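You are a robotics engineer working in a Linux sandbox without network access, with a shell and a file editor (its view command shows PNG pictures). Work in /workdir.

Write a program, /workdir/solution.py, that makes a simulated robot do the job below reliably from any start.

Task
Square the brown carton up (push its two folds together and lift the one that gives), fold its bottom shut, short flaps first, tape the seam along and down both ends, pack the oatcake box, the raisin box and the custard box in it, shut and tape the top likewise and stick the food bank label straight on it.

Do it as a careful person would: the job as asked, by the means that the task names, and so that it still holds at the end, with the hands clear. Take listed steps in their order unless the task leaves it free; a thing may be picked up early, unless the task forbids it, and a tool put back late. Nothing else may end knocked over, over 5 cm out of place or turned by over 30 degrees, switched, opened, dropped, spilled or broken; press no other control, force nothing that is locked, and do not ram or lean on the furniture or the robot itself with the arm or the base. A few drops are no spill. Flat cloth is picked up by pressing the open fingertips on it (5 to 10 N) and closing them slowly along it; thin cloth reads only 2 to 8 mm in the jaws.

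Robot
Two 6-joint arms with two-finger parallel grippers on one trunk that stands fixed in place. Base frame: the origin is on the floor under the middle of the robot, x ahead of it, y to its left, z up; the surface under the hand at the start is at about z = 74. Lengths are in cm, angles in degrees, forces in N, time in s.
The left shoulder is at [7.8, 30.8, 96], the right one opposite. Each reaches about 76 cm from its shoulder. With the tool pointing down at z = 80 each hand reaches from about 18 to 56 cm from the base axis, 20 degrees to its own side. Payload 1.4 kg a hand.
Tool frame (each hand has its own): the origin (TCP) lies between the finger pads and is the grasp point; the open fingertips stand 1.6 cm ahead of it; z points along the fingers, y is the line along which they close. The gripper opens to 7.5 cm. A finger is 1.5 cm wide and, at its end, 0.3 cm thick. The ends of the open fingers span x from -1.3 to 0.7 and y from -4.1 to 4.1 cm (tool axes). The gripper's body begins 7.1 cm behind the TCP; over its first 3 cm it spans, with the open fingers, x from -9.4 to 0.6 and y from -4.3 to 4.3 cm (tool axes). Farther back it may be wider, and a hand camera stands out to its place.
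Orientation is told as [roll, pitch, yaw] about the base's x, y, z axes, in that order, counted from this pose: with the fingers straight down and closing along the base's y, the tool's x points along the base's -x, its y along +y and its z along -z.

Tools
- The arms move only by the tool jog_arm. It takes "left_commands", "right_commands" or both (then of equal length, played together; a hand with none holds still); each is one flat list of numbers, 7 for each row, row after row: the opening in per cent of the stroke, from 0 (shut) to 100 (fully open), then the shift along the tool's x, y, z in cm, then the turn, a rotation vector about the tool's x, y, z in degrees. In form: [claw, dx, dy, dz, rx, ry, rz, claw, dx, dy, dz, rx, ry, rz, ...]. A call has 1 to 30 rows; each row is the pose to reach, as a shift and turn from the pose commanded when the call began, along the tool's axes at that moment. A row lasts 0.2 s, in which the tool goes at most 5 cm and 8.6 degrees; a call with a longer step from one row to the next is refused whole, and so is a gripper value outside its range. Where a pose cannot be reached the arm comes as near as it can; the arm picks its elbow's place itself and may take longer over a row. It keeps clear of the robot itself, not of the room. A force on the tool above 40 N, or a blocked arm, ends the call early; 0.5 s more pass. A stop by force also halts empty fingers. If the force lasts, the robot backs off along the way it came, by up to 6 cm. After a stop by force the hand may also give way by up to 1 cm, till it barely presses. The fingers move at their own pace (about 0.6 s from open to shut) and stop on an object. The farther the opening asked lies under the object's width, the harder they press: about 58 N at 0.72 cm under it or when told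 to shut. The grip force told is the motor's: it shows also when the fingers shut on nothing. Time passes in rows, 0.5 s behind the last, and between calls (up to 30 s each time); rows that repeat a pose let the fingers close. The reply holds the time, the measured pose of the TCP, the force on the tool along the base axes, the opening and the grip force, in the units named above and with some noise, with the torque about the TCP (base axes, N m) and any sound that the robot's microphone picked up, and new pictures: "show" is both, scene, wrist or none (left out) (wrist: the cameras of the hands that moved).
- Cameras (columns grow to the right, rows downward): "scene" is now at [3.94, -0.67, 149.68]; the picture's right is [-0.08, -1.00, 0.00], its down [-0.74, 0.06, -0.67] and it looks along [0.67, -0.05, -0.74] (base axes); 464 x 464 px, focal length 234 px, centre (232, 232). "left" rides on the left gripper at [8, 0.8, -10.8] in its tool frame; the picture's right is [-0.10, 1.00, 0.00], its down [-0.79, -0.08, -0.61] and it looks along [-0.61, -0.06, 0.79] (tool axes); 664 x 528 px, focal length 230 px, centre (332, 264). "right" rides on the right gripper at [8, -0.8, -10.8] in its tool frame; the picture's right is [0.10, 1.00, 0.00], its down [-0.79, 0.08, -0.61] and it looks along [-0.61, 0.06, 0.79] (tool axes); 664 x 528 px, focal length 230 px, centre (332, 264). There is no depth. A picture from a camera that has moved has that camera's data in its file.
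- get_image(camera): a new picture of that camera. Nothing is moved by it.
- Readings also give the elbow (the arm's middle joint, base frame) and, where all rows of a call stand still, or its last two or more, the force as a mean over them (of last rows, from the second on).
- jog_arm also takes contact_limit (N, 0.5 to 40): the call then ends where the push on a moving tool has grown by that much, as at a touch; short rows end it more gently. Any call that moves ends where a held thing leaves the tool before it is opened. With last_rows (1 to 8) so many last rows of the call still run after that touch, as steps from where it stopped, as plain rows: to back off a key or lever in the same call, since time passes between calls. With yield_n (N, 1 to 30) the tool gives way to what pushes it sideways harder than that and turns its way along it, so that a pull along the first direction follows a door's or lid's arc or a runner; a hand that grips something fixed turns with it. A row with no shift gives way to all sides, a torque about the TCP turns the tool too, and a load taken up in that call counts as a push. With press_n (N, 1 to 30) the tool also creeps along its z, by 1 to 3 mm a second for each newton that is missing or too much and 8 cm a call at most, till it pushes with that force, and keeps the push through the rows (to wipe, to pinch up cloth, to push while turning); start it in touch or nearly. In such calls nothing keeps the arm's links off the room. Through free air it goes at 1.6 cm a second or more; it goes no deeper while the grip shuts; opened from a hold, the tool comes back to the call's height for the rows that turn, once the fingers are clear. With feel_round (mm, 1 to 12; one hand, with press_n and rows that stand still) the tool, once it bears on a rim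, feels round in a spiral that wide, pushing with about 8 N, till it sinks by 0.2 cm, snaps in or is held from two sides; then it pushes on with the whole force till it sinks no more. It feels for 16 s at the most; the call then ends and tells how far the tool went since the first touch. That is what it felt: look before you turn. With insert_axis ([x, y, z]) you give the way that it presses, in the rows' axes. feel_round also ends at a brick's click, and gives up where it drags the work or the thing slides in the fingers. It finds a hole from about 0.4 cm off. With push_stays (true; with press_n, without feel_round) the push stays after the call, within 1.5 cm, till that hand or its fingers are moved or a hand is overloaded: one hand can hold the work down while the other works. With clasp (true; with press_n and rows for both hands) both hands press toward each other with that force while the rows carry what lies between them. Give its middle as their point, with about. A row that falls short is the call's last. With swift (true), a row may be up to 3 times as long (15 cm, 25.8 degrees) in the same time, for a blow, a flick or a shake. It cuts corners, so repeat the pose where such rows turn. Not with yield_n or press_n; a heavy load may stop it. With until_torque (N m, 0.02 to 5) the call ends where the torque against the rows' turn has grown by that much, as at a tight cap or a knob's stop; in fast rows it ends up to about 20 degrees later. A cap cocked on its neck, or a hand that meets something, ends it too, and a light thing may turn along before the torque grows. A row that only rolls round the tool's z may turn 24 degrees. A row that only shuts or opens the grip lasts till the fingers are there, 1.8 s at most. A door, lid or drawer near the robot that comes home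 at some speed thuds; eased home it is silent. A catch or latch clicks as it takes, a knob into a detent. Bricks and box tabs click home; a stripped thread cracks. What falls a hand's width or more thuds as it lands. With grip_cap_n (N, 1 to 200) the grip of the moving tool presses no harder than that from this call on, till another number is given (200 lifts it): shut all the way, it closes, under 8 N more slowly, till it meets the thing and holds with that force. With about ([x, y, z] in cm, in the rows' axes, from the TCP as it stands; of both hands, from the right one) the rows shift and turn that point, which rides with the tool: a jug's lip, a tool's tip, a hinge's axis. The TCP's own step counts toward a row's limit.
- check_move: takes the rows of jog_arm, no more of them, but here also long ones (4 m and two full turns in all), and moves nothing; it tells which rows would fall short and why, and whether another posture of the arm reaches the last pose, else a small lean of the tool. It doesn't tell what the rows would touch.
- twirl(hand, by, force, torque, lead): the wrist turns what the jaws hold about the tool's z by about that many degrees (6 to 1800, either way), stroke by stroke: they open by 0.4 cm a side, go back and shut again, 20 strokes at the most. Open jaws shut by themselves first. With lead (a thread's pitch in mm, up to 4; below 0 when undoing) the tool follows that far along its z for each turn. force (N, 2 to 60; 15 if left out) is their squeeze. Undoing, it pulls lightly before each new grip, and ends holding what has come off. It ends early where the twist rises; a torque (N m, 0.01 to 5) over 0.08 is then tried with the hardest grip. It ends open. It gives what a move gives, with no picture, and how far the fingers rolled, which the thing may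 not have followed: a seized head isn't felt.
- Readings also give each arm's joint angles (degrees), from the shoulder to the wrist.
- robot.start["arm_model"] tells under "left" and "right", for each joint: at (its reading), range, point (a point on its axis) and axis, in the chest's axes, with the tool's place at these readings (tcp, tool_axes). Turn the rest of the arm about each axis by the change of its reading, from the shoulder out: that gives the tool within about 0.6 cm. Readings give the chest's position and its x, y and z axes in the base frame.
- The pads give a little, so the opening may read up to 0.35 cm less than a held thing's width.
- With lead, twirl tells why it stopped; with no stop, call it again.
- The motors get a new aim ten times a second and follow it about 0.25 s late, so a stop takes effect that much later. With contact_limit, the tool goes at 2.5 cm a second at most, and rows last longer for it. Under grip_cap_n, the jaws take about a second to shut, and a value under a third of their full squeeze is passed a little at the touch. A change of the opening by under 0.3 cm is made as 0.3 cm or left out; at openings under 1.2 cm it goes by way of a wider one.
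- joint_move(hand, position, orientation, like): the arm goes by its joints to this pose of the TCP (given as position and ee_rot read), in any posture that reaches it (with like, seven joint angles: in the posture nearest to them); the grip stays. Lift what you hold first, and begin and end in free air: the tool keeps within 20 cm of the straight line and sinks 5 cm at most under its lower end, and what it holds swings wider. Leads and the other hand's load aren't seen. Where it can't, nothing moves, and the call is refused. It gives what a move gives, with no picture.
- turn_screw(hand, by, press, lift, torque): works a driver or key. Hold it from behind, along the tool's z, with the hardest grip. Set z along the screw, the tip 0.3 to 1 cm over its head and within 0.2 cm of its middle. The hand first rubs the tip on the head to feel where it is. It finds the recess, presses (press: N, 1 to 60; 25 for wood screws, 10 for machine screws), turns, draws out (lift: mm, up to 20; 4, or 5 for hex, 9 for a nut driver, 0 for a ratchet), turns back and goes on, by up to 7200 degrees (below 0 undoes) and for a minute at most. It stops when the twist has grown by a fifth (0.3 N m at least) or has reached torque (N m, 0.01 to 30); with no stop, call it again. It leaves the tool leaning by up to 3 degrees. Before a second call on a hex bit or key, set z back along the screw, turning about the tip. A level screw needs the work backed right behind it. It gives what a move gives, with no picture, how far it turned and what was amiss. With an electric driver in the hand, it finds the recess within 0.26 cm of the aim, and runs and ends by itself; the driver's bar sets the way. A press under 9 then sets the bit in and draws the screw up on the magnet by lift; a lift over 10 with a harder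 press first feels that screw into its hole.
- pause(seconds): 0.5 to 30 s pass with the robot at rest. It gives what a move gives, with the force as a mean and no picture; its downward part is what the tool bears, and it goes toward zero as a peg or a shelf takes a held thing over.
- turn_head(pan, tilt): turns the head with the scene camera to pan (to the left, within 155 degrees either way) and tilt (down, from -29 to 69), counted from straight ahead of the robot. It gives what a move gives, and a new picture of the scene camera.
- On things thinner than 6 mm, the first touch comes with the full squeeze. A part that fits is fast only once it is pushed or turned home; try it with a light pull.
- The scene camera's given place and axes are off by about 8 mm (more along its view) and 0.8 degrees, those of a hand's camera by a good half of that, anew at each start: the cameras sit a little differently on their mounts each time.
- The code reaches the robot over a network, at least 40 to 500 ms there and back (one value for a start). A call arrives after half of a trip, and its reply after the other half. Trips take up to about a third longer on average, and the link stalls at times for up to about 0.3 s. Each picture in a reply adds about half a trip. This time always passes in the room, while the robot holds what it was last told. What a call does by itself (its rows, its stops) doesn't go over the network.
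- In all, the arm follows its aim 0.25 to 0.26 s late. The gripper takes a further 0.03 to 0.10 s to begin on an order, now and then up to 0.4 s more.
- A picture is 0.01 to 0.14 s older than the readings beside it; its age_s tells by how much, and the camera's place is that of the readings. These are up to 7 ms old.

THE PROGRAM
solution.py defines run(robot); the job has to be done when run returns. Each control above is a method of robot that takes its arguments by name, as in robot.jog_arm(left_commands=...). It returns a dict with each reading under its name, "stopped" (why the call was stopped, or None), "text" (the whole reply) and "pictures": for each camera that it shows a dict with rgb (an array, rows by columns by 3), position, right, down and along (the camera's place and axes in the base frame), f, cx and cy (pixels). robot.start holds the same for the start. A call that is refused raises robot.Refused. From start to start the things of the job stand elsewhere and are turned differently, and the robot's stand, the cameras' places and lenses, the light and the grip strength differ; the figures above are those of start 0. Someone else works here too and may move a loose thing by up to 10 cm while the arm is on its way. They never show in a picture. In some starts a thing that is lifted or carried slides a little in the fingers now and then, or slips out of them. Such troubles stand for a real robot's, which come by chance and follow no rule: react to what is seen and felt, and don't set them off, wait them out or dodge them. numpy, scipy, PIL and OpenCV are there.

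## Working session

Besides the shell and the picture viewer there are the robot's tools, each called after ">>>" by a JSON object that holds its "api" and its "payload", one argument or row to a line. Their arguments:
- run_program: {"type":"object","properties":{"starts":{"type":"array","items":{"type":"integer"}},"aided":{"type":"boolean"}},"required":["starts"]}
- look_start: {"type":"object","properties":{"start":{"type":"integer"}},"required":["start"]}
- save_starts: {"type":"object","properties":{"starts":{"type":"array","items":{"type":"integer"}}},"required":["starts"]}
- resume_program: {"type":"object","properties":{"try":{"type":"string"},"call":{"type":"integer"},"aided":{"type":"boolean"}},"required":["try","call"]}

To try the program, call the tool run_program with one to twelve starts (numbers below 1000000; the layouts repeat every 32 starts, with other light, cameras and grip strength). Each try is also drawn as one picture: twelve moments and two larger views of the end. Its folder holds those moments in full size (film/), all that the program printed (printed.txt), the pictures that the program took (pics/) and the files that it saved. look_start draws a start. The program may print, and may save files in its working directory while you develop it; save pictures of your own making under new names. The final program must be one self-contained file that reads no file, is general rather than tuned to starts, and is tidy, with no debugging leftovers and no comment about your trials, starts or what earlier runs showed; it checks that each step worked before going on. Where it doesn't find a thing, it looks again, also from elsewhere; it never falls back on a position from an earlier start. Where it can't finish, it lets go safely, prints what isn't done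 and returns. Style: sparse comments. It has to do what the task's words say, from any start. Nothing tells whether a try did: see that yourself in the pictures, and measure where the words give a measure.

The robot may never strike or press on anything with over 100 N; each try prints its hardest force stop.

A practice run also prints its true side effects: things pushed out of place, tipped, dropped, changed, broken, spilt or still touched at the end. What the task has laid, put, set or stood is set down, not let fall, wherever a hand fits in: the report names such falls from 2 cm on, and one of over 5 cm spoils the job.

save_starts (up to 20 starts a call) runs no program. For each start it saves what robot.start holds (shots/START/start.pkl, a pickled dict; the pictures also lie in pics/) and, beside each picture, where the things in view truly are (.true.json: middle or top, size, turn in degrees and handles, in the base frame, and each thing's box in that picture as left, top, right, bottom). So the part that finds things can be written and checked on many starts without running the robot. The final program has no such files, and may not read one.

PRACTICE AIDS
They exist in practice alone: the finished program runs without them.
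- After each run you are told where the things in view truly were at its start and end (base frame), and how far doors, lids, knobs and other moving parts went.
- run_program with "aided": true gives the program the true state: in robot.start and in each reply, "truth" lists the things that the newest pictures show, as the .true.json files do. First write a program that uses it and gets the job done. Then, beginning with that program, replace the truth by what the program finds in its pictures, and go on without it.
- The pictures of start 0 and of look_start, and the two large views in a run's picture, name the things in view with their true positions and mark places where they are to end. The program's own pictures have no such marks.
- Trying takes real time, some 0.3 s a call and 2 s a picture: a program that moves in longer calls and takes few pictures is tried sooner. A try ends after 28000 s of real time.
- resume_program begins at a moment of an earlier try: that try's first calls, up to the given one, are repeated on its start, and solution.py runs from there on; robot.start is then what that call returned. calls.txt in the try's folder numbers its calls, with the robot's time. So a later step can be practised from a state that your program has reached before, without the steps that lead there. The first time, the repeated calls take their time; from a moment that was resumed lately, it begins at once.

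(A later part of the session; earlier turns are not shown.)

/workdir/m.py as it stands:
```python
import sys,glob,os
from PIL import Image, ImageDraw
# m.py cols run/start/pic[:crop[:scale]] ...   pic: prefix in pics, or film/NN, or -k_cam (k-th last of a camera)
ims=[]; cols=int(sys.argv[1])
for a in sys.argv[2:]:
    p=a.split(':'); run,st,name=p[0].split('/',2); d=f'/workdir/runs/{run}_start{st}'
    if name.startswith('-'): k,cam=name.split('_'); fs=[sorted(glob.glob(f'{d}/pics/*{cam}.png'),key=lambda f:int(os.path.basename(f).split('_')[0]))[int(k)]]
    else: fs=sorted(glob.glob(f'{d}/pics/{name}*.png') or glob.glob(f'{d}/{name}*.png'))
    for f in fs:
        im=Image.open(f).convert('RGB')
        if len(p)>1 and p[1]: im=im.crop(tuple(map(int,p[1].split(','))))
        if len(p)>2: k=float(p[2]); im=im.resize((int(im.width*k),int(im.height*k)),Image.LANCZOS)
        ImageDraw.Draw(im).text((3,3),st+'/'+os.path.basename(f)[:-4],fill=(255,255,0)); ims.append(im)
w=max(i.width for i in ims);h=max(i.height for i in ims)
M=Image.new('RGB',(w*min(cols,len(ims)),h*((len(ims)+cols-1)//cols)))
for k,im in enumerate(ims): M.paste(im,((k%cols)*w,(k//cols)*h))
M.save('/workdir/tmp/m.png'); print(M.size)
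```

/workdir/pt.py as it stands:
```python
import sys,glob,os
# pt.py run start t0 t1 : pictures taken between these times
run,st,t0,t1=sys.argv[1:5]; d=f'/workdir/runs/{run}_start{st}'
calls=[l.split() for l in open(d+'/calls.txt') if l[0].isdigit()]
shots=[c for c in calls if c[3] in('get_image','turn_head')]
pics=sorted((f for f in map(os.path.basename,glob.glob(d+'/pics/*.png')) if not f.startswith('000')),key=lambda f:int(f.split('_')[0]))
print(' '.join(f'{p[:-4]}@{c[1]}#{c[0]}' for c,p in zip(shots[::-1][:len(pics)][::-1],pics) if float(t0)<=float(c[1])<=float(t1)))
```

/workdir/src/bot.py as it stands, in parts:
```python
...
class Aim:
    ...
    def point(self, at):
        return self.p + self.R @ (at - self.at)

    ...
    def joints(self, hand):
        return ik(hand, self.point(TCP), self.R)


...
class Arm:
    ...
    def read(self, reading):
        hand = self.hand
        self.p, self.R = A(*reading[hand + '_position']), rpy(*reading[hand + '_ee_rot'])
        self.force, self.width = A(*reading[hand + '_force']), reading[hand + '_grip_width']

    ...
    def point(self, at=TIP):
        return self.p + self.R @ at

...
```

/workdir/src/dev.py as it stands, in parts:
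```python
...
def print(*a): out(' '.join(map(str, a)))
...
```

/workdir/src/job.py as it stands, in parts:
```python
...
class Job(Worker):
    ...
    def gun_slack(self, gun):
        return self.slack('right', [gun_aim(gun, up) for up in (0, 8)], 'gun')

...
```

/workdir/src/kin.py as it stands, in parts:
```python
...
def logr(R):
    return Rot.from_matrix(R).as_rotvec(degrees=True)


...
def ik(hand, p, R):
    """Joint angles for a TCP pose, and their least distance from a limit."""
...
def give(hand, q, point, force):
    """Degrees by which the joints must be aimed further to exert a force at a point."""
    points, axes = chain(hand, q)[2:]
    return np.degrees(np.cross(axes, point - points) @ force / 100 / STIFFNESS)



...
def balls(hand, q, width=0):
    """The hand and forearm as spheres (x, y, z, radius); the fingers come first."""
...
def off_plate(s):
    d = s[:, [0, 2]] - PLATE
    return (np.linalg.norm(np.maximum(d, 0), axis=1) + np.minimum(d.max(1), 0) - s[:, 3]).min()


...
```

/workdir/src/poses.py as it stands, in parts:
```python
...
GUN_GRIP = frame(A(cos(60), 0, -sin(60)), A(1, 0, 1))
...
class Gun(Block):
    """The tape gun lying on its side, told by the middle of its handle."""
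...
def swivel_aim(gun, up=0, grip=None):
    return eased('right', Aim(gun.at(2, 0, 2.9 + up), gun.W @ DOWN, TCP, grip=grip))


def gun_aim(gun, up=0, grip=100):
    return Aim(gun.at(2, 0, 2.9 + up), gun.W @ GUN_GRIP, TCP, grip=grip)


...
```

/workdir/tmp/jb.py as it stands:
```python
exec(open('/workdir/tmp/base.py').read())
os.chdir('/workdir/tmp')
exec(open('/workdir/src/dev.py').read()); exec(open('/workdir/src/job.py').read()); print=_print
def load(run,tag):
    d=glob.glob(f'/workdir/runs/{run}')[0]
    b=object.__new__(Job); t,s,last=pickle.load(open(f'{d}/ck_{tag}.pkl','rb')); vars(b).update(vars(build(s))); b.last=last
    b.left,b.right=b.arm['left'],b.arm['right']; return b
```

View /workdir/tmp/m.png

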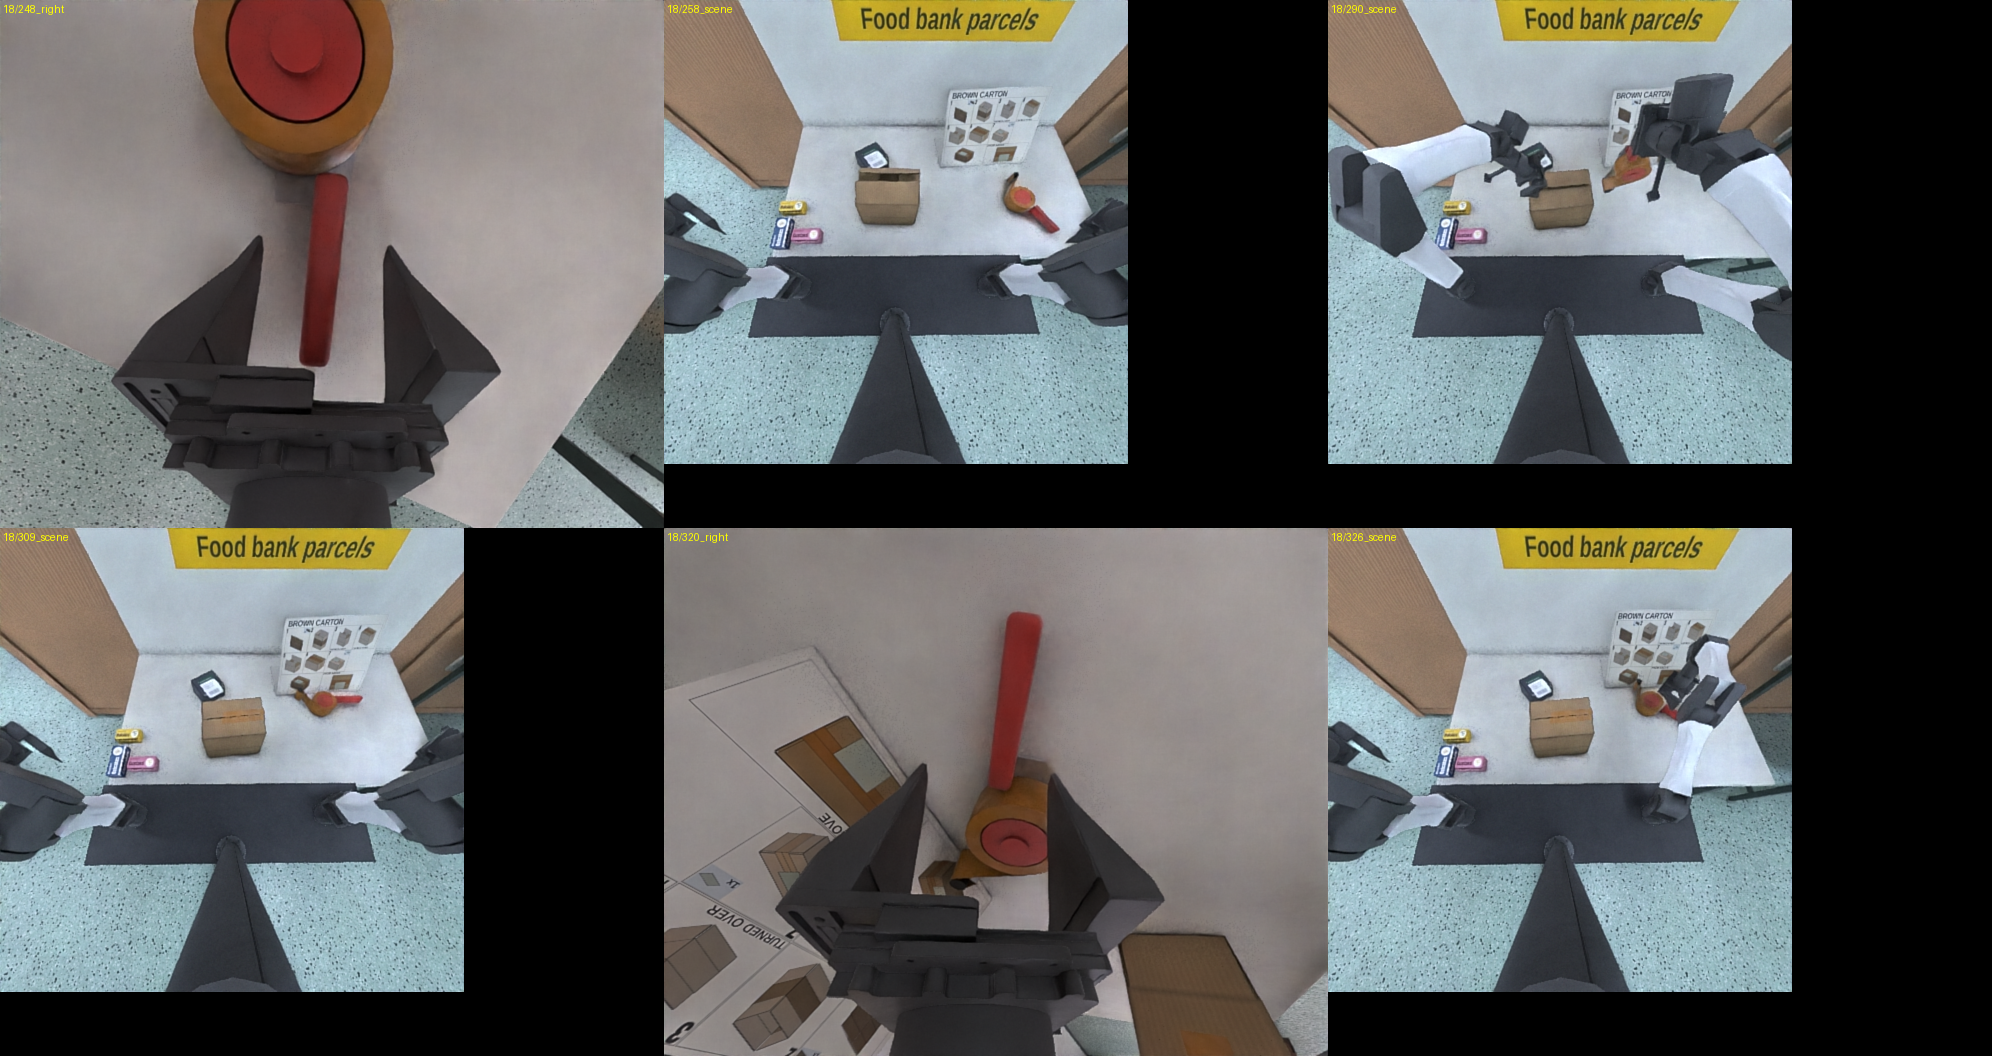

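```bash
cd /workdir && for s in 5 22; do echo "--- $s"; awk '/== long1/,0' runs/101_start$s/full.txt | grep -vE "^\[(crease|crs|roll |survey|carton|unmoved|pack|feeder|pin|clasp|swung|held|box)" | grep -vE "heard.*(rip|snap)" | cut -c1-170 ; done
```

```text
--- 5
== long1 296.5
[gun t335] 2.18 Le[0.4 -0.1 -0.1] Re[-0.1 -0.1 0.5] bbf=86 lw=89
[roller t346] [3.4 -0.  0. ] Le[0.4 -0. -0.1] Re[0.1 0.1 0.1] bbf=86 lw=89
[taped t397] 0.85 5.80 
tape_end: the tape does not cover the seam and the end
[gun t419] 2.21 Le[0.1 0.2 -0.1] Re[0.3 0.1 0.9] bbf=88 ftf=2 lw=89
[roller t430] False Le[0.1 0.2 -0. ] Re[0.1 -0. -0. ] bbf=88 ftf=2 lw=89
tape_end: the tape gun sits askew in the hand
[gun t475] 2.21 Le[0.2 0.1 -0.1] Re[0.2 0.1 0.9] bbf=88 lw=89
[roller t487] [2.8 0.3 0. ] Le[0.2 0.1 -0.1] Re[-0.  0. -0.1] bbf=88 lw=89
[taped t539] 1.00 5.80 
== tape1 538.6
[gun t620] 2.18 Le[-0.2 0.2 0. ] Re[0.3 -0.  0.9] bbf=88 btf=2 lw=89
[roller t632] [3.6 0.1 0. ] Le[-0.2 0.2 0. ] Re[0.2 0.3 0.3] bbf=88 btf=2 ftf=-2 lw=89
  ! t663 stopped in row 5 (right hand): the held thing left the tool; the commanded pose is now the measured one
tape_end: an arm was stopped
[gun t709] 2.18 Le[-0.1 0.3 -0. ] Re[0.5 0.2 1. ] bbf=88 btf=2 ftf=-2 lw=89
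[roller t721] [3.8 0.1 0. ] Le[-0.2 0.3 -0. ] Re[-0.1 0.1 0.1] bbf=88 btf=2 ftf=-2 lw=89
[taped t773] 1.00 5.60 
== tape2 772.7
[toppled t788] Le[-0.2 0.1 -0.1] Re[-0.3 0.4 0.1] bbf=88 lw=89
topple: the carton did not tip over
== topple 793.2
[stood t811] Re[0.2 -0.1 0.6] bbf=88 btf=8 lw=89
[carried t812] Re[-0.1 0.1 0.1] bbf=88 btf=5 lw=89
== upright 821.3
== pack1 855.5
== pack2 895.7
== pack3 929.5
[short t965] Le[-0.3 0.4 -0.6] Re[-0.1 -0.1 -0.2] bbf=89 ltf=56 lw=89 rtf=80
== short2 969.4
fold_long: a flap does not follow the finger
fold_long: a flap does not follow the finger
fold_long: a flap does not follow the finger
TROUBLE long2 a flap does not follow the finger 1182.0
END long2 1182.0
--- 22
== long1 313.5
[gun t357] 2.18 Le[0.3 0.1 -0.2] Re[0.1 -0.  0.1] bbf=82 lw=89
[roller t371] [-1.9 -1.4 0. ] Le[0.3 0.1 -0.3] Re[0.2 0.2 0.2] bbf=82 lw=89
[taped t432] 1.00 5.40 
== tape1 431.5
[gun t528] 2.18 Le[-0.2 0.3 -0.3] Re[-0.  0.1 0. ] lw=89
[roller t542] [-2.4 -1.2 0. ] Le[-0.3 0.3 -0.4] Re[0.1 0.1 0. ] lw=89
[taped t602] 1.00 5.40 lw=89
== tape2 601.5
[toppled t620] Le[1. 0. 0.4] Re[-0.3 0.1 -0.1] lw=89
topple: the carton did not tip over
== topple 626.7
[stood t648] Re[-0.2 -0.2 -0.1] lw=89
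[carried t649] Re[0. -0.2 -0.6] lw=89
== upright 659.0
== pack1 698.3
== pack2 745.3
== pack3 785.9
[short t824] Le[-0.1 0.1 -0.3] Re[-0.1 0. -0.2] ltf=57 lw=89 rtf=84
== short2 828.8
[short t904] Le[0.1 0.1 -0.3] Re[-0. -0.1 -0.2] btf=53 ftf=52 ltf=88 lw=89 rtf=88
== long2 909.4
[gun t934] 2.18 Le[0.4 0.2 -0.5] Re[-0. -0.2 0. ] btf=82 lw=89
[roller t947] [-0.6 -1.7 0. ] Le[0.4 0.2 -0.5] Re[-0.1 0.1 -0. ] btf=82 lw=89
  ! t988 right hand out of reach, approached as far as the arm can: row 1 (row 1: the arm can't take that pose from this posture; short by 0.0 cm and 3.0 degrees)
tape_end: an arm was stopped
[gun t1048] 2.18 Le[-1.3 0.9 -0.7] Re[0.1 -0.  0. ] 
[roller t1062] [-1.4 -1.1 0. ] Le[-1.3 0.9 -0.7] Re[0. 0.1 0.1] 
  ! t1101 stopped in row 7 (right hand): the held thing left the tool; the commanded pose is now the measured one
tape_end: an arm was stopped
[gun t1135] 2.18 Le[-1.2 1.1 -0.8] Re[0.2 0. 0.1] 
[roller t1149] [-1.5 -1.2 0. ] Le[-1.3 1.1 -0.8] Re[0.1 0.1 0. ] 
  ! t1188 right hand out of reach, approached as far as the arm can: row 1 (row 1: the arm can't take that pose from this posture; short by 0.0 cm and 3.0 degrees)
tape_end: an arm was stopped
TROUBLE tape3 an arm was stopped 1194.5
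END tape3 1194.5
```

```bash
cd /workdir && awk '/roller t947/,/gun t1048/' runs/101_start22/full.txt | grep -vE "heard.*(rip)" | cut -c1-170 | tail -22; awk '$2>975 && $2<996' runs/101_start22/calls.txt;  awk '$2>1088 && $2<1106' runs/101_start22/calls.txt; awk '/roller t632/,/gun t709/' runs/101_start5/full.txt | grep -vE "heard.*(rip)" | cut -c1-170 | sed -n 10,20p;  awk '$2>652 && $2<670' runs/101_start5/calls.txt; grep -E "survey" runs/101_start22/full.txt | sed -E 's/.*(t[0-9]+)\].*gun/\1 /' | awk 'NR%4==0' | cut -c1-28 | tr '\n' ' '
```

```text
[roll t960] -13.00 0.00 2.50 0 [0.5 -11.9  0.4] Le[0.3 0. -0.5] Re[0.6 0.9 0.4] btf=82 lw=89
[roll t961] -13.00 0.60 2.50 0 [0.6 -11.7  0.7] Le[0.3 0. -0.5] Re[0.8 1.1 0.1] btf=82 lw=89
[roll t962] -13.00 1.20 2.50 0 [0.6 -10.5  1.9] Le[0.3 0. -0.5] Re[1. 2.4 0.7] btf=82 lw=89
[roll t964] -10.20 1.60 0 -2 [0.2 -9.4 1.7] Le[0.3 0.1 -0.5] Re[0.3 0.7 0.1] btf=82 lw=89
[roll t966] -10.60 1.60 0 -7.50 [-0.9 -10.6  0.7] Le[0.4 0.1 -0.6] Re[-0.9 0.1 -0.9] lw=89
[roll t967] -10.60 0.60 0 -7.50 [-0.5 -10.3  0.7] Le[0.4 0.1 -0.6] Re[-0.5 0.3 0.1] lw=89
[roll t971] 1.40 0.90 0.90 -7.50 [-0.3 2.1 0.6] Le[0.3 0.1 -0.6] Re[-0.2 0.7 -0.3] lw=89
  ! t975 heard: snap
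  ! t988 right hand out of reach, approached as far as the arm can: row 1 (row 1: the arm can't take that pose from this posture; short by 0.0 cm and 3.0 degrees)
tape_end: an arm was stopped
[survey t1000] fee[63.5 7.3]-9 gun[40.1 -57.2]27 
[survey t1000] fee[63.4 7.3]-9 gun[40. -57.2]27 
[carton t1000] [39.9 -1.4] -8.20 h15.1 a-8 fit0.99 
[unmoved t1006] carton [0.1 0. ] 0.70 0.99 Le[-0.1 -0.2 -0.2] Re[-0.7 0.9 -1.5] lw=89
[clasp t1013] 0.02 Le[0.1 0.7 -0.2] Re[-0.2 0.1 0.2] lw=89
[swung t1016] Le[-0.2 0.1 -0.5] Re[-0.2 0.3 0.2] lw=89
[survey t1023] fee[63.5 7.3]-9 gun[40.1 -57.2]28 
[carton t1023] [40.7 -1. ] 2.60 h15.1 a3 fit0.99 
[unmoved t1029] carton [0. 0.] 0.40 0.99 Le[-0.1 -0.1 0.1] lw=89
[held t1036] Le[-1.3 0.9 -0.7] lw=89
[unmoved t1041] tape gun [0.5 -0.8] 0.00 Le[-1.3 0.9 -0.7] Re[-0.6 1. -1.3] 
[gun t1048] 2.18 Le[-1.3 0.9 -0.7] Re[0.1 -0.  0. ] 
512 975.2 s jog_arm
513 982.0 s jog_arm
514 983.0 s jog_arm
515 985.5 s jog_arm
516 986.5 s jog_arm
517 988.5 s jog_arm
518 992.1 s jog_arm
519 994.6 s jog_arm
570 1091.0 s jog_arm
571 1097.8 s jog_arm
572 1098.8 s jog_arm
573 1101.3 s jog_arm
574 1103.7 s jog_arm
[roll t651] 0.30 0.40 0.90 -7.50 [-0.3 1.3 0.5] Le[-0.3 0.1 -0.1] Re[-0.2 1.  0.2] bbf=88 btf=3 ftf=-2 lw=89
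  ! t655 heard: snap
  ! t663 stopped in row 5 (right hand): the held thing left the tool; the commanded pose is now the measured one
tape_end: an arm was stopped
[survey t672] fee[65.  7.6]-37 cus[32.4 47.6]-89 oat[41.7 46.4]88 rai[32.6 33.7]-90 gun[48.8 -58.9]14 
[unmoved t676] tape gun [-0.9 1.4] -0.20 Re[-0.  0.2 0.1] 
[survey t687] fee[65.  7.7]-37 cus[32.4 47.6]-90 oat[41.7 46.4]88 rai[32.6 33.6]-90 gun[51. -62.5]28 
[survey t687] fee[65.1 7.7]-37 cus[32.5 47.6]-90 oat[41.7 46.4]88 rai[32.6 33.6]-90 gun[51. -62.5]28 
[carton t687] [38.5 -0.8] -1.50 h18.0 a-2 fit1.00 
[unmoved t693] carton [0.1 -0.1] -0.40 1.00 Le[-0.4 0.2 -0.4] bbf=88 btf=2 lw=89
[held t698] Le[-0.1 0.3 -0. ] bbf=88 btf=2 ftf=-2 lw=89
375 654.6 s jog_arm
376 661.3 s jog_arm
377 663.3 s jog_arm
378 665.5 s jog_arm
379 667.6 s jog_arm
t56 [39.5 -52. ]4 fee[62.  7 t107 [39.6 -51.9]3 fee[63.5  t231 [39.5 -52. ]3 fee[63.3  t314 [39.6 -52. ]4 fee[63.3  t432 [39.5 -56.1]26  t481 [39.6 -56.1]26 lw=89 t602 [39.3 -56.3]27 lw=89 t659 [39.3 -56.3]27  t791 [39.4 -56.4]27  t909 [39.4 -56.3]26  t1023 [40.1 -57.2]28  
```

```bash
cd /workdir && cat > tmp/t1.py <<'E'
exec(open('/workdir/tmp/jb.py').read())
b=load('101_start22','long2'); g=b.things['gun']; print(g.foot,g.yaw,b.gun_slack(g), b.edge)
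for gg in (g,Gun((40,-57.2,74),27),Gun((52.9,-55.7,74),63),Gun((51,-62.5,74),28)):
  for up in (0,3,9):
    a=gun_aim(gg,up); q,m=a.joints('right'); print(gg.foot,up,q,round(m,1),give('right',q,a.point(GUN_GRIP.T@X*8),4.5*Z), round(off_plate(balls('right',q,7)),1))
  print('swivel',swivel_aim(gg).joints('right'))
for tag in 'long1 tape1 tape2 topple upright pack1 pack3 long2'.split():
    b=load('101_start22',tag); a=b.right; print(tag,a.sent[0]-a.p,logr(a.sent[1].T@a.R), b.last['right_joint angles'], ik('right',a.p,a.R)[0])
s=pickle.load(open('/workdir/shots/0/start.pkl','rb')); print([ (j['range']) for j in s['arm_model']['right']['joints']] if 'joints' in s['arm_model']['right'] else s['arm_model']['right'])
E
python3 tmp/t1.py
```

```text
[ 39.5 -56.3  74. ] 26.57965094461099 4.819500177660942 23.1
[ 39.5 -56.3  74. ] 0 [-51.6  45.7 103.9  23.7  60.7 103.5] 14.5 [ 0.  -1.3 -0.7 -1.3 -5.  -0. ] 11.4
[ 39.5 -56.3  74. ] 3 [-51.6  41.2 103.4  28.7  60.7 103.5] 14.5 [ 0.  -1.3 -0.8 -1.3 -5.  -0. ] 12.1
[ 39.5 -56.3  74. ] 9 [-51.6  33.7 100.1  39.5  60.7 103.5] 14.5 [ 0.  -1.3 -0.9 -1.3 -5.   0. ] 13.0
swivel (array([-30.8,  52.9,  77. ,  50.2,  90. , -57.4]), np.float64(21.7503750079133))
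[ 40.  -57.2  74. ] 0 [-51.9  47.4 100.2  26.   60.6 102.8] 15.2 [ 0.  -1.4 -0.7 -1.2 -5.1 -0. ] 12.0
[ 40.  -57.2  74. ] 3 [-51.9  43.1  99.8  30.8  60.6 102.8] 15.2 [ 0.  -1.4 -0.8 -1.2 -5.1 -0. ] 12.6
[ 40.  -57.2  74. ] 9 [-51.9  35.8  96.5  41.3  60.6 102.8] 15.2 [ 0.  -1.4 -0.9 -1.2 -5.1  0. ] 13.6
swivel (array([-31.4,  54.8,  73.2,  52. ,  90. , -58.4]), np.float64(19.15501826614136))
[ 52.9 -55.7  74. ] 0 [-39.4  89.6  13.8  83.7  60.8  75.8] -14.2 [ 0.  -1.6 -0.7  0.8 -5.  -0.3] 11.6
[ 52.9 -55.7  74. ] 3 [-39.4  86.4  13.8  86.9  60.8  75.8] -14.2 [ 0.  -1.6 -0.7  0.8 -5.  -0.3] 12.5
[ 52.9 -55.7  74. ] 9 [-39.4  80.1  13.8  93.2  60.8  75.8] -14.2 [ 0.  -1.6 -0.7  0.6 -5.  -0.4] 14.4
swivel (array([-21.7,  68.1,  47.5,  58.5,  90.5, -84.7]), np.float64(5.441182234323705))
[ 51.  -62.5  74. ] 0 [-45.9  70.7  52.6  47.6  61.3 108.4] 7.6 [ 0.  -1.8 -1.  -1.7 -4.9  0. ] 16.3
[ 51.  -62.5  74. ] 3 [-45.9  67.5  51.9  51.5  61.3 108.4] 7.3 [ 0.  -1.8 -1.  -1.7 -4.9 -0. ] 17.4
[ 51.  -62.5  74. ] 9 [-45.9  63.3  46.2  61.4  61.3 108.4] 5.0 [ 0.  -1.8 -1.  -1.7 -4.9  0. ] 18.8
swivel (array([-29.8,  68.3,  47.9,  45.8,  91.3, -58. ]), np.float64(5.626209032490166))
long1 [-0.5  0.3 -0. ] [-0.4 -0.5 -0.7] [-56.8, -12.5, 0.0, 107.9, 76.6, 89.9, -1.7] [-56.8 -12.3 108.   76.4  89.9  -1.8]
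tape1 [-0.2 -0.   0.5] [-0.7  0.6 -0.8] [-57.2, -12.5, 0.0, 108.1, 76.5, 89.6, -2.2] [-57.2 -12.4 108.2  76.3  89.6  -2.3]
tape2 [-0.5  0.2  0. ] [-0.7 -0.4 -0.8] [-56.8, -12.4, 0.0, 108.0, 76.6, 89.7, -1.9] [-56.8 -12.3 108.2  76.4  89.6  -1.9]
topple [-0.5  0.3 -0.1] [-0.7 -0.6  0.4] [-57.1, -12.4, 0.0, 107.8, 76.5, 89.6, -1.7] [-57.1 -12.3 107.9  76.4  89.6  -1.6]
upright [-0.2 -0.1  0.5] [-0.5  0.8 -0.7] [-56.7, -12.4, 0.0, 108.2, 76.5, 89.9, -1.7] [-56.8 -12.3 108.3  76.3  89.9  -1.7]
pack1 [-0.2 -0.1  0.5] [-0.5  0.7 -0.6] [-56.9, -12.5, 0.0, 108.2, 76.5, 89.9, -1.8] [-56.9 -12.4 108.3  76.3  89.9  -1.8]
pack3 [-0.2 -0.1  0.5] [-0.5  0.7 -0.6] [-56.9, -12.5, 0.0, 108.2, 76.5, 89.9, -1.8] [-56.9 -12.4 108.3  76.3  89.9  -1.8]
long2 [-0.4  0.2  0.1] [-0.6 -0.4 -0.9] [-56.9, -12.5, 0.0, 108.3, 76.4, 89.7, -2.0] [-56.8 -12.4 108.4  76.2  89.7  -2. ]
{'at': [17.33, 14.96, 0.0, 93.03, 71.49, 89.29, 17.14], 'range': [[-148.0, 173.0], [-88.0, 118.0], [0.0, 0.0], [2.0, 175.0], [-88.0, 88.0], [2.0, 178.0], [-118.0, 118.0]], 'point': [[6.0, -30.0, -4.09], [7.91, -29.4, 0.0], [7.91, -29.4, 0.0], [14.42, -27.37, 25.5], [38.43, -19.88, 23.64], [42.26, -18.69, 16.28], [38.51, -19.81, 12.72]], 'axis': [[0.0, 0.0, 1.0], [-0.2978, 0.9546, 0.0], [0.0, 0.0, 0.0], [-0.2978, 0.9546, 0.0], [-0.2978, 0.9546, 0.0], [-0.9546, -0.2978, -0.009], [0.0049, 0.0145, -0.9999]], 'slides': [False, False, False, False, False, False, False], 'tcp': [34.18, -19.64, -0.4], 'tool_axes': [[-1.0, -0.0032, -0.005], [-0.0033, 0.9999, 0.0145], [0.0049, 0.0145, -0.9999]]}
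```

```bash
cd /workdir && python3 pt.py 101 5 785 800;  python3 pt.py 101 5 960 1190; awk '/== pack3/,0' runs/101_start5/full.txt | grep -vE "survey|crs" | cut -c1-150 | head -60
```

```text
483_scene@793.3#449 484_scene@793.7#450 485_scene@794.2#451
597_scene@969.5#563 598_scene@970.0#564 600_scene@975.5#566 631_scene@1017.8#597 633_scene@1023.4#599 640_scene@1036.4#606 642_scene@1042.2#608 650_scene@1054.2#616 652_scene@1059.8#618 684_scene@1102.3#650 686_scene@1108.2#652 694_scene@1121.9#660 696_scene@1127.7#662 704_scene@1139.7#670 706_scene@1145.4#672 736_scene@1182.1#702 737_scene@1184.9#703
== pack3 929.5
[carton t934] [39.7 -0.3] -0.40 h18.1 a-0 fit0.99 
[unmoved t939] carton [-0.1 -0.1] -0.40 0.99 Le[-0.1 0.3 -0.1] Re[-0.2 -0.  0.1] bbf=88 lw=89
[short t965] Le[-0.3 0.4 -0.6] Re[-0.1 -0.1 -0.2] bbf=89 ltf=56 lw=89 rtf=80
[carton t969] [39.4 -0.5] -2.20 h18.1 a-2 fit0.99 
== short2 969.4
[carton t969] [39.4 -0.5] -2.20 h18.1 a-2 fit0.99 
[unmoved t976] carton [0. 0.] 0.40 0.99 Le[-0.3 0.4 -0.5] Re[0.3 0.2 0.3] bbf=89 ltf=56 lw=89 rtf=80
[crease t984] 12 -0.54 5.50 [0.] Le[0.6 0.1 0.2] Re[-0.5 -1. -0.8] bbf=89 ftf=8 ltf=97 lw=89 rtf=80
[crease t984] 18 -0.16 4.50 [0.5] Le[0.1 0.3 -0.3] Re[-0.4 -1. -0.8] bbf=89 ftf=11 ltf=97 lw=89 rtf=80
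[crease t985] 24 0.04 4.20 [0.2] Le[-0.3 0.4 -0.7] Re[-0.4 -0.9 -0.8] bbf=89 ftf=12 ltf=97 lw=89 rtf=80
[crease t986] 30 0.28 4.30 [-0.8] Le[-0.7 0.3 -0.7] Re[-0.3 -0.9 -0.8] bbf=89 ftf=12 ltf=97 lw=89 rtf=80
[crease t986] 36 0.33 4.80 [-2.] Le[-0.9 0. -0.7] Re[-0.1 -0.9 -0.8] bbf=89 ftf=14 ltf=97 lw=89 rtf=80
[crease t987] 43 0.23 5.40 [-2.] Le[-1.5 -0.1 -1.2] Re[0. -0.9 -0.8] bbf=89 ftf=14 ltf=97 lw=89 rtf=80
[crease t988] 50 -0.27 5.80 [-2.] Le[-2.1 0.5 -2.1] Re[0.3 -1. -0.8] bbf=89 ftf=7 ltf=97 lw=89 rtf=80
[crease t989] 58 -0.88 5.30 [-2.] Le[-2.6 1. -2.7] Re[0.3 -1. -0.8] bbf=89 ftf=3 ltf=97 lw=89 rtf=80
[crease t993] 66 -1.65 5.50 [0.] Le[-1.  1.6 -2.3] Re[-0. -0.2 -0.2] bbf=89 ltf=57 lw=89 rtf=80
[crease t994] 74 -0.96 2.50 [-1.2] Le[-0.9 1. -1.3] Re[-0. -0.2 -0.2] bbf=89 ftf=2 ltf=57 lw=89 rtf=80
[crease t995] 82 -0.37 2.00 [-1.7] Le[-0.6 0.7 -0.5] Re[-0. -0.2 -0.2] bbf=89 ftf=3 ltf=57 lw=89 rtf=80
[crease t996] 90 0.13 2.00 [-1.8] Le[-0.2 0.3 0.1] Re[-0. -0.2 -0.2] bbf=89 ftf=3 ltf=57 lw=89 rtf=80
[crease t1008] 12 -3.39 5.50 [0.] Le[-1.6 1.4 -1.8] Re[-3.2 0.2 -1.3] bbf=89 ftf=3 ltf=57 lw=89 rtf=80
fold_long: a flap does not follow the finger
[carton t1018] [45.7 -1.1] -2.60 h18.1 a-3 fit1.00 
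[unmoved t1023] carton [0. 0.] 0.70 1.00 Le[-0.2 0.5 -0.2] Re[0.1 0.1 0.4] bbf=89 ltf=57 lw=89 rtf=80
[carton t1036] [37.3 -2. ] -5.30 h18.1 a-5 fit0.99 
[unmoved t1042] carton [-0.1 -0.1] 0.00 0.99 Le[-0.4 0.7 -0.3] Re[-0.1 0.1 0.1] bbf=89 ltf=57 lw=89 rtf=80
[carton t1054] [39.6 -2.1] -3.40 h18.1 a-3 fit0.99 
[unmoved t1060] carton [0. -0.1] 0.40 0.99 Le[-0.3 0.4 -0.6] Re[0.3 0.2 0.6] bbf=89 ltf=57 lw=89 rtf=79
[crease t1067] 12 -0.60 5.50 [0.] Le[0.7 0.3 0.4] Re[-0.4 -0.9 -0.9] bbf=89 ftf=9 ltf=97 lw=89 rtf=79
[crease t1068] 18 -0.09 4.40 [0.7] Le[0.1 0.4 -0.2] Re[-0.4 -0.9 -0.9] bbf=89 ftf=11 ltf=97 lw=89 rtf=79
[crease t1069] 24 0.14 4.30 [0.4] Le[-0.4 0.6 -0.6] Re[-0.3 -0.9 -0.8] bbf=89 ftf=11 ltf=97 lw=89 rtf=79
[crease t1069] 30 0.33 4.50 [-0.5] Le[-0.7 0.6 -0.7] Re[-0.3 -0.9 -0.9] bbf=89 ftf=13 ltf=97 lw=89 rtf=79
[crease t1070] 36 0.44 5.10 [-1.8] Le[-0.9 0.1 -0.5] Re[-0.1 -0.8 -0.9] bbf=89 ftf=14 ltf=97 lw=89 rtf=79
[crease t1071] 43 0.36 5.90 [-2.] Le[-1.4 0.2 -1. ] Re[-0. -0.8 -0.9] bbf=89 ftf=15 ltf=97 lw=89 rtf=79
[crease t1072] 50 -0.10 6.50 [-2.] Le[-2.2 0.5 -2. ] Re[0.2 -0.8 -0.9] bbf=89 ftf=9 ltf=97 lw=89 rtf=79
[crease t1072] 58 -0.78 6.40 [-2.] Le[-2.7 1. -2.6] Re[0.3 -0.8 -0.9] bbf=89 ftf=4 ltf=97 lw=89 rtf=79
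[crease t1077] 66 -1.48 5.50 [0.] Le[-1.3 1.6 -2.2] Re[-0.2 -0.2 -0.1] bbf=89 ftf=2 ltf=57 lw=89 rtf=79
[crease t1078] 74 -0.84 2.80 [-1.3] Le[-0.9 1. -1.2] Re[-0.2 -0.2 -0.1] bbf=89 ftf=3 ltf=57 lw=89 rtf=79
[crease t1078] 82 -0.30 2.00 [-1.9] Le[-0.5 0.6 -0.4] Re[-0.2 -0.2 -0.1] bbf=89 ftf=3 ltf=57 lw=89 rtf=79
[crease t1079] 90 0.30 2.00 [-2.] Le[-0.4 0.4 0.3] Re[-0.2 -0.2 -0.1] bbf=89 ftf=3 ltf=57 lw=89 rtf=79
[crease t1092] 12 -3.55 5.50 [0.] Le[-1.5 1.3 -1.9] Re[-3.3 0.2 -1.4] bbf=89 ftf=3 ltf=57 lw=89 rtf=79
fold_long: a flap does not follow the finger
[carton t1102] [46. -2.8] -3.40 h18.1 a-3 fit0.99 
[unmoved t1108] carton [-0.1 0. ] 0.40 1.00 Le[0.1 0.5 -0.2] Re[-0.1 0.1 0.5] bbf=89 ltf=57 lw=89 rtf=79
[carton t1122] [37. -3.4] -7.10 h18.1 a-7 fit0.99 
[unmoved t1128] carton [0. 0.1] -0.70 0.99 Le[-0.4 0.7 -0.4] Re[-0.2 0.2 0.3] bbf=89 ftf=2 ltf=57 lw=89 rtf=79
[carton t1140] [39.7 -3.7] -3.00 h18.1 a-3 fit0.99 
[unmoved t1145] carton [-0.2 0. ] -0.40 0.99 Le[-0.4 0.5 -0.6] Re[0.2 0.4 0.2] bbf=89 ftf=2 ltf=57 lw=89 rtf=79
[crease t1153] 12 -0.54 5.50 [0.] Le[0.6 0.2 0.3] Re[-0.4 -0.9 -0.8] bbf=89 ftf=10 ltf=97 lw=89 rtf=79
[crease t1154] 18 -0.11 4.50 [0.6] Le[0.1 0.3 -0.1] Re[-0.3 -0.8 -0.8] bbf=89 ftf=11 ltf=97 lw=89 rtf=79
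[crease t1154] 24 0.18 4.30 [0.4] Le[-0.4 0.5 -0.5] Re[-0.4 -0.8 -0.8] bbf=89 ftf=14 ltf=97 lw=89 rtf=79
[crease t1155] 30 0.32 4.70 [-0.5] Le[-0.8 0.6 -0.8] Re[-0.2 -0.8 -0.8] bbf=89 ftf=14 ltf=97 lw=89 rtf=79
[crease t1156] 36 0.47 5.20 [-1.9] Le[-1.  0.3 -0.6] Re[-0.1 -0.8 -0.8] bbf=89 ftf=15 ltf=97 lw=89 rtf=79
[crease t1157] 36 0.35 6.10 [-2.] Le[-0.9 0.4 -0.7] Re[-0.1 -0.8 -0.8] bbf=89 ftf=16 ltf=97 lw=89 rtf=79
[crease t1157] 43 0.39 6.70 [-2.] Le[-1.2 0.1 -0.8] Re[-0.1 -0.8 -0.8] bbf=89 ftf=20 ltf=97 lw=89 rtf=79
[crease t1158] 50 0.01 7.40 [-2.] Le[-2.1 0.4 -1.8] Re[0. -0.8 -0.9] bbf=89 ftf=18 ltf=97 lw=89 rtf=79
[crease t1159] 58 -1.14 7.40 [-2.] Le[-2.5 1.3 -2.9] Re[0.6 -0.9 -0.9] bbf=89 ftf=7 ltf=97 lw=89 rtf=79
[crease t1163] 66 -1.68 5.50 [0.] Le[-1.2 1.6 -2.4] Re[0. -0.1 -0.3] bbf=89 ftf=6 ltf=73 lw=89 rtf=79
[crease t1164] 74 -0.82 2.50 [-1.3] Le[-1.1 0.9 -1.2] Re[0. -0.1 -0.3] bbf=89 ftf=6 ltf=73 lw=89 rtf=79
[crease t1164] 82 -0.47 2.00 [-1.9] Le[-0.9 0.7 -0.6] Re[0. -0.1 -0.3] bbf=89 ftf=6 ltf=73 lw=89 rtf=79
```

```bash
cd /workdir && for s in 5 22 13; do awk '/== upright/,/== short2/' runs/101_start$s/full.txt | grep -E "crs" | cut -c1-150 | tail -6; awk '/== upright/,/== short2/' runs/101_start$s/full.txt | grep -B1 -E "== pack" | grep -v "^--" | cut -c1-120;  awk '/== pack3/,/== short2/' runs/101_start$s/full.txt | grep "^.carton" | head -1; done; awk '/== upend/,/== short1/' runs/101_start5/full.txt | grep -E "crs" | cut -c1-150 | tail -3; python3 m.py 2 101/5/483:150,130,330,260:4 101/5/597:150,130,330,260:4
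```

```text
[crs t952] 130 0.18 2.80 [0.5] Le[0.2 0.1 0.3] Re[-0.1 -0.9 -0.5] bbf=88 ltf=94 lw=89 rtf=132
[crs t953] 148 1.92 3.10 [0.7] Le[0.2 -1.6 1.1] Re[-0.1 -1. -0.5] bbf=88 ltf=94 lw=89 rtf=132
[crs t954] 148 1.75 6.60 [0.8] Le[0.1 -1.4 1. ] Re[-0.1 -1.1 -0.6] bbf=88 ltf=95 lw=89 rtf=132
[crs t955] 148 1.72 7.00 [1.] Le[0.1 -1.4 1. ] Re[-0.1 -1.1 -0.6] bbf=88 ltf=95 lw=89 rtf=133
[crs t956] 148 1.72 7.00 [1.1] Le[0.1 -1.4 1. ] Re[-0.1 -1.1 -0.6] bbf=88 ltf=95 lw=89 rtf=133
[crs t956] 148 1.71 7.00 [1.3] Le[0.1 -1.4 1. ] Re[-0.1 -1.1 -0.6] bbf=89 ltf=95 lw=89 rtf=133
[pack t856] oat[36.4, -1.1, 76.8] y91 t2 Le[-0.2 0.2 -0.9] bbf=88 lw=89
== pack1 855.5
[pack t896] rai[43.1, -0.8, 76.8] y88 t2 Le[-0.2 0.2 -0.9] bbf=88 lw=89
== pack2 895.7
[pack t930] cus[38.3, -1.9, 81.0] y179 t1 Le[-0.  0.2 -0.5] bbf=88 lw=89
== pack3 929.5
[carton t934] [39.7 -0.3] -0.40 h18.1 a-0 fit0.99 
[crs t808] 60 0.09 4.00 [-0.1 -0.5] Le[0.2 0.5 -0.3] Re[-0.6 -0.7 -0.1] ltf=52 lw=89 rtf=58
[crs t810] 75 0.15 4.20 [-0.8 -0.8] Le[0.2 0.7 0. ] Re[-0.6 -0.6 -0. ] ltf=70 lw=89 rtf=69
[crs t811] 92 -0.11 4.40 [-1. -1.1] Le[0.3 0.7 -0.1] Re[-0.5 -0.8 -0.1] ltf=96 lw=89 rtf=91
[crs t812] 110 -0.68 4 [0.] Le[-0.1 0.8 -0.4] Re[-0.4 -0.8 -0.1] ltf=96 lw=89 rtf=114
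[crs t814] 130 -0.28 2.80 [0.3] Le[-0.1 0.3 -0.1] Re[-0.4 -0.8 -0.1] ltf=96 lw=89 rtf=129
[crs t815] 148 0.30 2.30 [0.5] Le[-0.2 -0.3 0.1] Re[-0.4 -0.9 -0.1] ltf=96 lw=89 rtf=142
[pack t698] oat[36.3, -3.9, 76.7] y-92 t3 Le[-0.1 0. -0.2] lw=89
== pack1 698.3
[pack t745] rai[44.1, -2.7, 76.4] y87 t3 Le[-0. -0. -0.4] lw=89
== pack2 745.3
[pack t786] cus[38.2, -4.0, 80.8] y-4 t0 Le[0.1 0.1 -0.4] lw=89
== pack3 785.9
[carton t791] [39.5 -1.5] -2.60 h18.1 a-3 fit0.99 
[crs t820] 60 0.06 4.90 [-1. -0.7] Le[-0.2 0.6 -0.1] Re[-0.2 -0.3 -0.3] ltf=56 rtf=53
[crs t822] 75 0.08 5.00 [-1.3 -1.2] Le[-0.1 0.6 -0. ] Re[-0.2 -0.4 -0.1] ltf=70 rtf=68
[crs t823] 92 -0.15 5.10 [-1.4 -1.4] Le[-0.  0.7 -0.2] Re[-0.1 -0.5 -0.1] ltf=91 rtf=94
[crs t824] 110 -0.29 4 [0.] Le[0.2 0.6 -0.1] Re[-0.1 -0.5 -0.2] ltf=92 rtf=115
[crs t826] 130 -0.49 3.50 [0.3] Le[-0.  0.4 -0.3] Re[-0.1 -0.6 -0.4] ltf=94 rtf=139
[crs t827] 148 0.18 2.60 [0.4] Le[-0. -0.1 0.1] Re[-0.1 -0.6 -0.4] ltf=94 rtf=151
[pack t708] oat[36.1, -2.8, 76.7] y-87 t0 Le[-0. -0.1 -0.5] 
== pack1 708.2
[pack t758] rai[43.2, -2.3, 76.4] y-90 t3 Le[0. -0.1 -0.1] 
== pack2 758.2
[pack t799] cus[38.8, -2.8, 80.8] y-178 t3 Le[0.1 -0. -0.5] 
== pack3 798.9
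[carton t804] [39.6 -1.1] 0.40 h18.1 a0 fit0.99 
[crs t243] 110 -0.53 4 [0. 0.] Le[0.2 0.6 -0.4] Re[0.2 -0.8 -0.2] ftf=2 lbf=119 lw=88 rbf=114
[crs t245] 130 -0.27 3.00 [0.1 0.5] Le[0.1 0.2 -0. ] Re[0.1 -0.5 -0.2] ftf=2 lbf=134 lw=88 rbf=133
[crs t246] 148 0.03 2.60 [0.4 0.5] Le[-0.2 -0.1 0. ] Re[-0.1 -0.  0. ] ftf=2 lbf=150 lw=88 rbf=146
(1440, 520)
```

View /workdir/tmp/m.png

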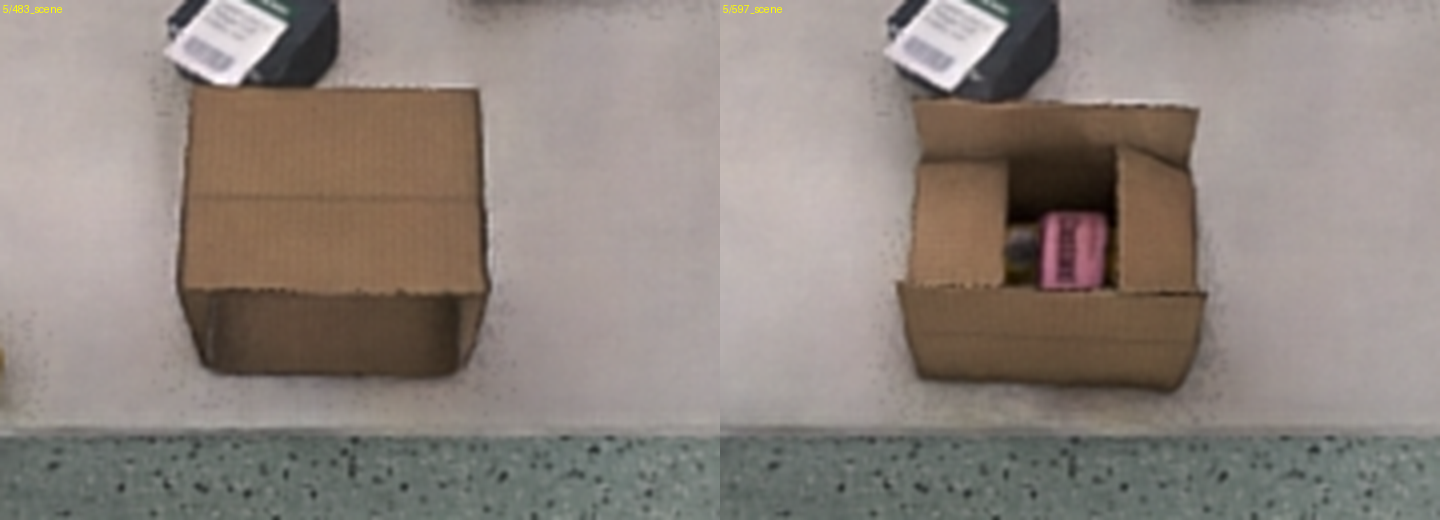

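```bash
cd /workdir && awk '/== tape4/,0' runs/101_start13/full.txt | grep -vE "survey|heard.*rip" | cut -c1-170 | tail -22; awk '/== square/,0' runs/101_start29/full.txt | cut -c1-170 | head -24; cat runs/101_start31/full.txt | cut -c1-170 | tail -12; python3 pt.py 101 29 150 400
```

```text
== tape4 1192.8
[carton t1193] [37.9 -0.8] 5.20 h10.9 a5 fit1.00 
[unmoved t1200] label [0.4 -0.2] 0.50 Le[0. -0.2 0.2] 
[pinch t1209] left 55 foo[64.3, -5.0, 82.9] y-90 t7 Le[0.4 -0.  0.8] 
[unmoved t1219] carton [0.1 0. ] -0.70 1.00 Le[0.1 0. -0. ] 
[over t1219] foo[34.9, 2.6, 93.0] y-174 t47 5.22 [0.8 0.3 0. ] 5.32 Le[0.1 0. -0. ] 
[laid t1228] foo[40.4, -0.2, 85.6] y-174 t1 Le[0.1 -0. -0. ] 
== label 1247.3
[carton t1252] [37.8 -0.7] 4.50 h10.9 a5 fit0.99 
[done t1252] foo[40.4, 0.2, 84.6] y-174 t0 4.50 None None 
smooth_label: the label does not lie straight on the top
[carton t1252] [37.8 -0.7] 4.50 h10.9 a4 fit0.99 
[done t1252] foo[40.4, 0.2, 84.6] y-174 t0 4.50 None None 
smooth_label: the label does not lie straight on the top
[carton t1252] [37.8 -0.7] 4.50 h10.9 a4 fit0.99 
[done t1252] foo[40.4, 0.2, 84.6] y-174 t0 4.50 None None 
smooth_label: the label does not lie straight on the top
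TROUBLE smooth the label does not lie straight on the top 1252.5
END smooth 1252.5
== square 192.1
[survey t192] gun[38.7 -47.5]29 fee[67.7 20.2]-22 cus[30.9 55.2]-0 oat[27.5 41.8]88 rai[44.5 55.7]-3 
[carton t192] [44.3 -1.2] -1.10 h15.8 a90 fit0.99 
[unmoved t200] carton [0.4 0.4] 0.80 0.99 Re[-0.2 -0.2 -0.6] lw=91
  ! t205 stopped in row 8 (right hand): the held thing left the tool; the commanded pose is now the measured one
stand_up: an arm was stopped
[survey t213] gun[38.8 -47.5]29 fee[67.9 20.2]-22 cus[30.9 55.2]-0 oat[27.5 41.8]89 rai[44.5 55.7]-3 
[carton t213] [47.8 -13.6] 40.50 h15.8 a87 fit0.98 
[unmoved t220] carton [-0.1 0.2] 0.00 0.98 Re[-2.9 -1. -1.6] lw=86
[pinched t228] 0.00 Re[-0.3 -0.1 -0.9] lw=86
stand_up: missed the flap
[survey t237] gun[38.6 -47.4]28 fee[67.8 20.2]-22 cus[30.9 55.3]0 oat[27.5 41.8]89 rai[44.6 55.7]-2 
[carton t237] [52.4 -9.2] 42.00 h15.8 a84 fit0.99 
[unmoved t244] carton [0. 0.] -0.70 0.99 Re[-2.3 -0.8 -1.4] lw=85
[pinched t254] 0.00 Re[-0.3 0. -0.6] lw=85
stand_up: missed the flap
TROUBLE upend missed the flap 256.5
END upend 256.5
[survey t60] oat[45.5 -1.8]-82 cus[56.8 -2.7]-14 gun[50.6 -67.4]8 fee[72.1 -14.7]3 rai[37.2 33.8]89 
[carton t60] [50.2 -32.1] 11.60 h1.3 a12 fit0.98 
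[unmoved t66] oat[45.3, -1.9, 76.0] y-84 t0 [-0. -1.8] 2.00 Le[-0.5 -0.4 0.2] lw=2
[box t75] oat[45.1, -1.9, 76.0] y-83 t0 5.58 Le[-0.4 -0.1 -1.2] lw=2
[survey t87] cus[56.5 -2.7]-14 gun[50.6 -67.5]8 fee[72.1 -14.7]2 rai[37.1 33.7]-90 oat[50.3 35.9]0 
[carton t87] [50.2 -32. ] 11.30 h1.3 a11 fit0.98 
clear_table: no way to move the boxes aside
[survey t87] cus[56.6 -2.7]-14 gun[50.7 -67.5]9 fee[72.1 -14.7]2 rai[37.2 33.8]-90 oat[50.3 35.9]-0 
[carton t87] [50.2 -32. ] 11.30 h1.3 a11 fit0.98 
clear_table: no way to move the boxes aside
TROUBLE clear no way to move the boxes aside 87.0
END clear 87.0
097_scene@152.1#78 100_scene@160.4#81 105_scene@178.3#85 111_scene@192.4#90 112_scene@193.3#91 114_scene@199.9#93 120_scene@213.2#98 122_scene@220.6#100 129_scene@237.0#106 131_scene@244.4#108 136_scene@256.8#113 137_scene@260.0#114
```

```bash
cd /workdir && awk '$2>195 && $2<222' runs/101_start29/calls.txt; python3 pt.py 101 13 1245 1260; python3 m.py 2 101/29/114:130,90,370,270:3 101/29/120:130,90,370,270:3 101/13/-2_scene:170,140,290,230:6 101/31/-2_scene:100,90,420,270:2
```

```text
92 199.5 s jog_arm
93 199.9 s get_image
94 201.9 s jog_arm
95 205.0 s jog_arm
96 207.5 s jog_arm
97 212.8 s jog_arm
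98 213.2 s get_image
99 220.3 s jog_arm
100 220.6 s get_image
627_scene@1252.9#591 628_scene@1253.8#592 629_scene@1254.7#593 630_scene@1255.6#594 631_scene@1258.9#595
(1440, 1080)
```

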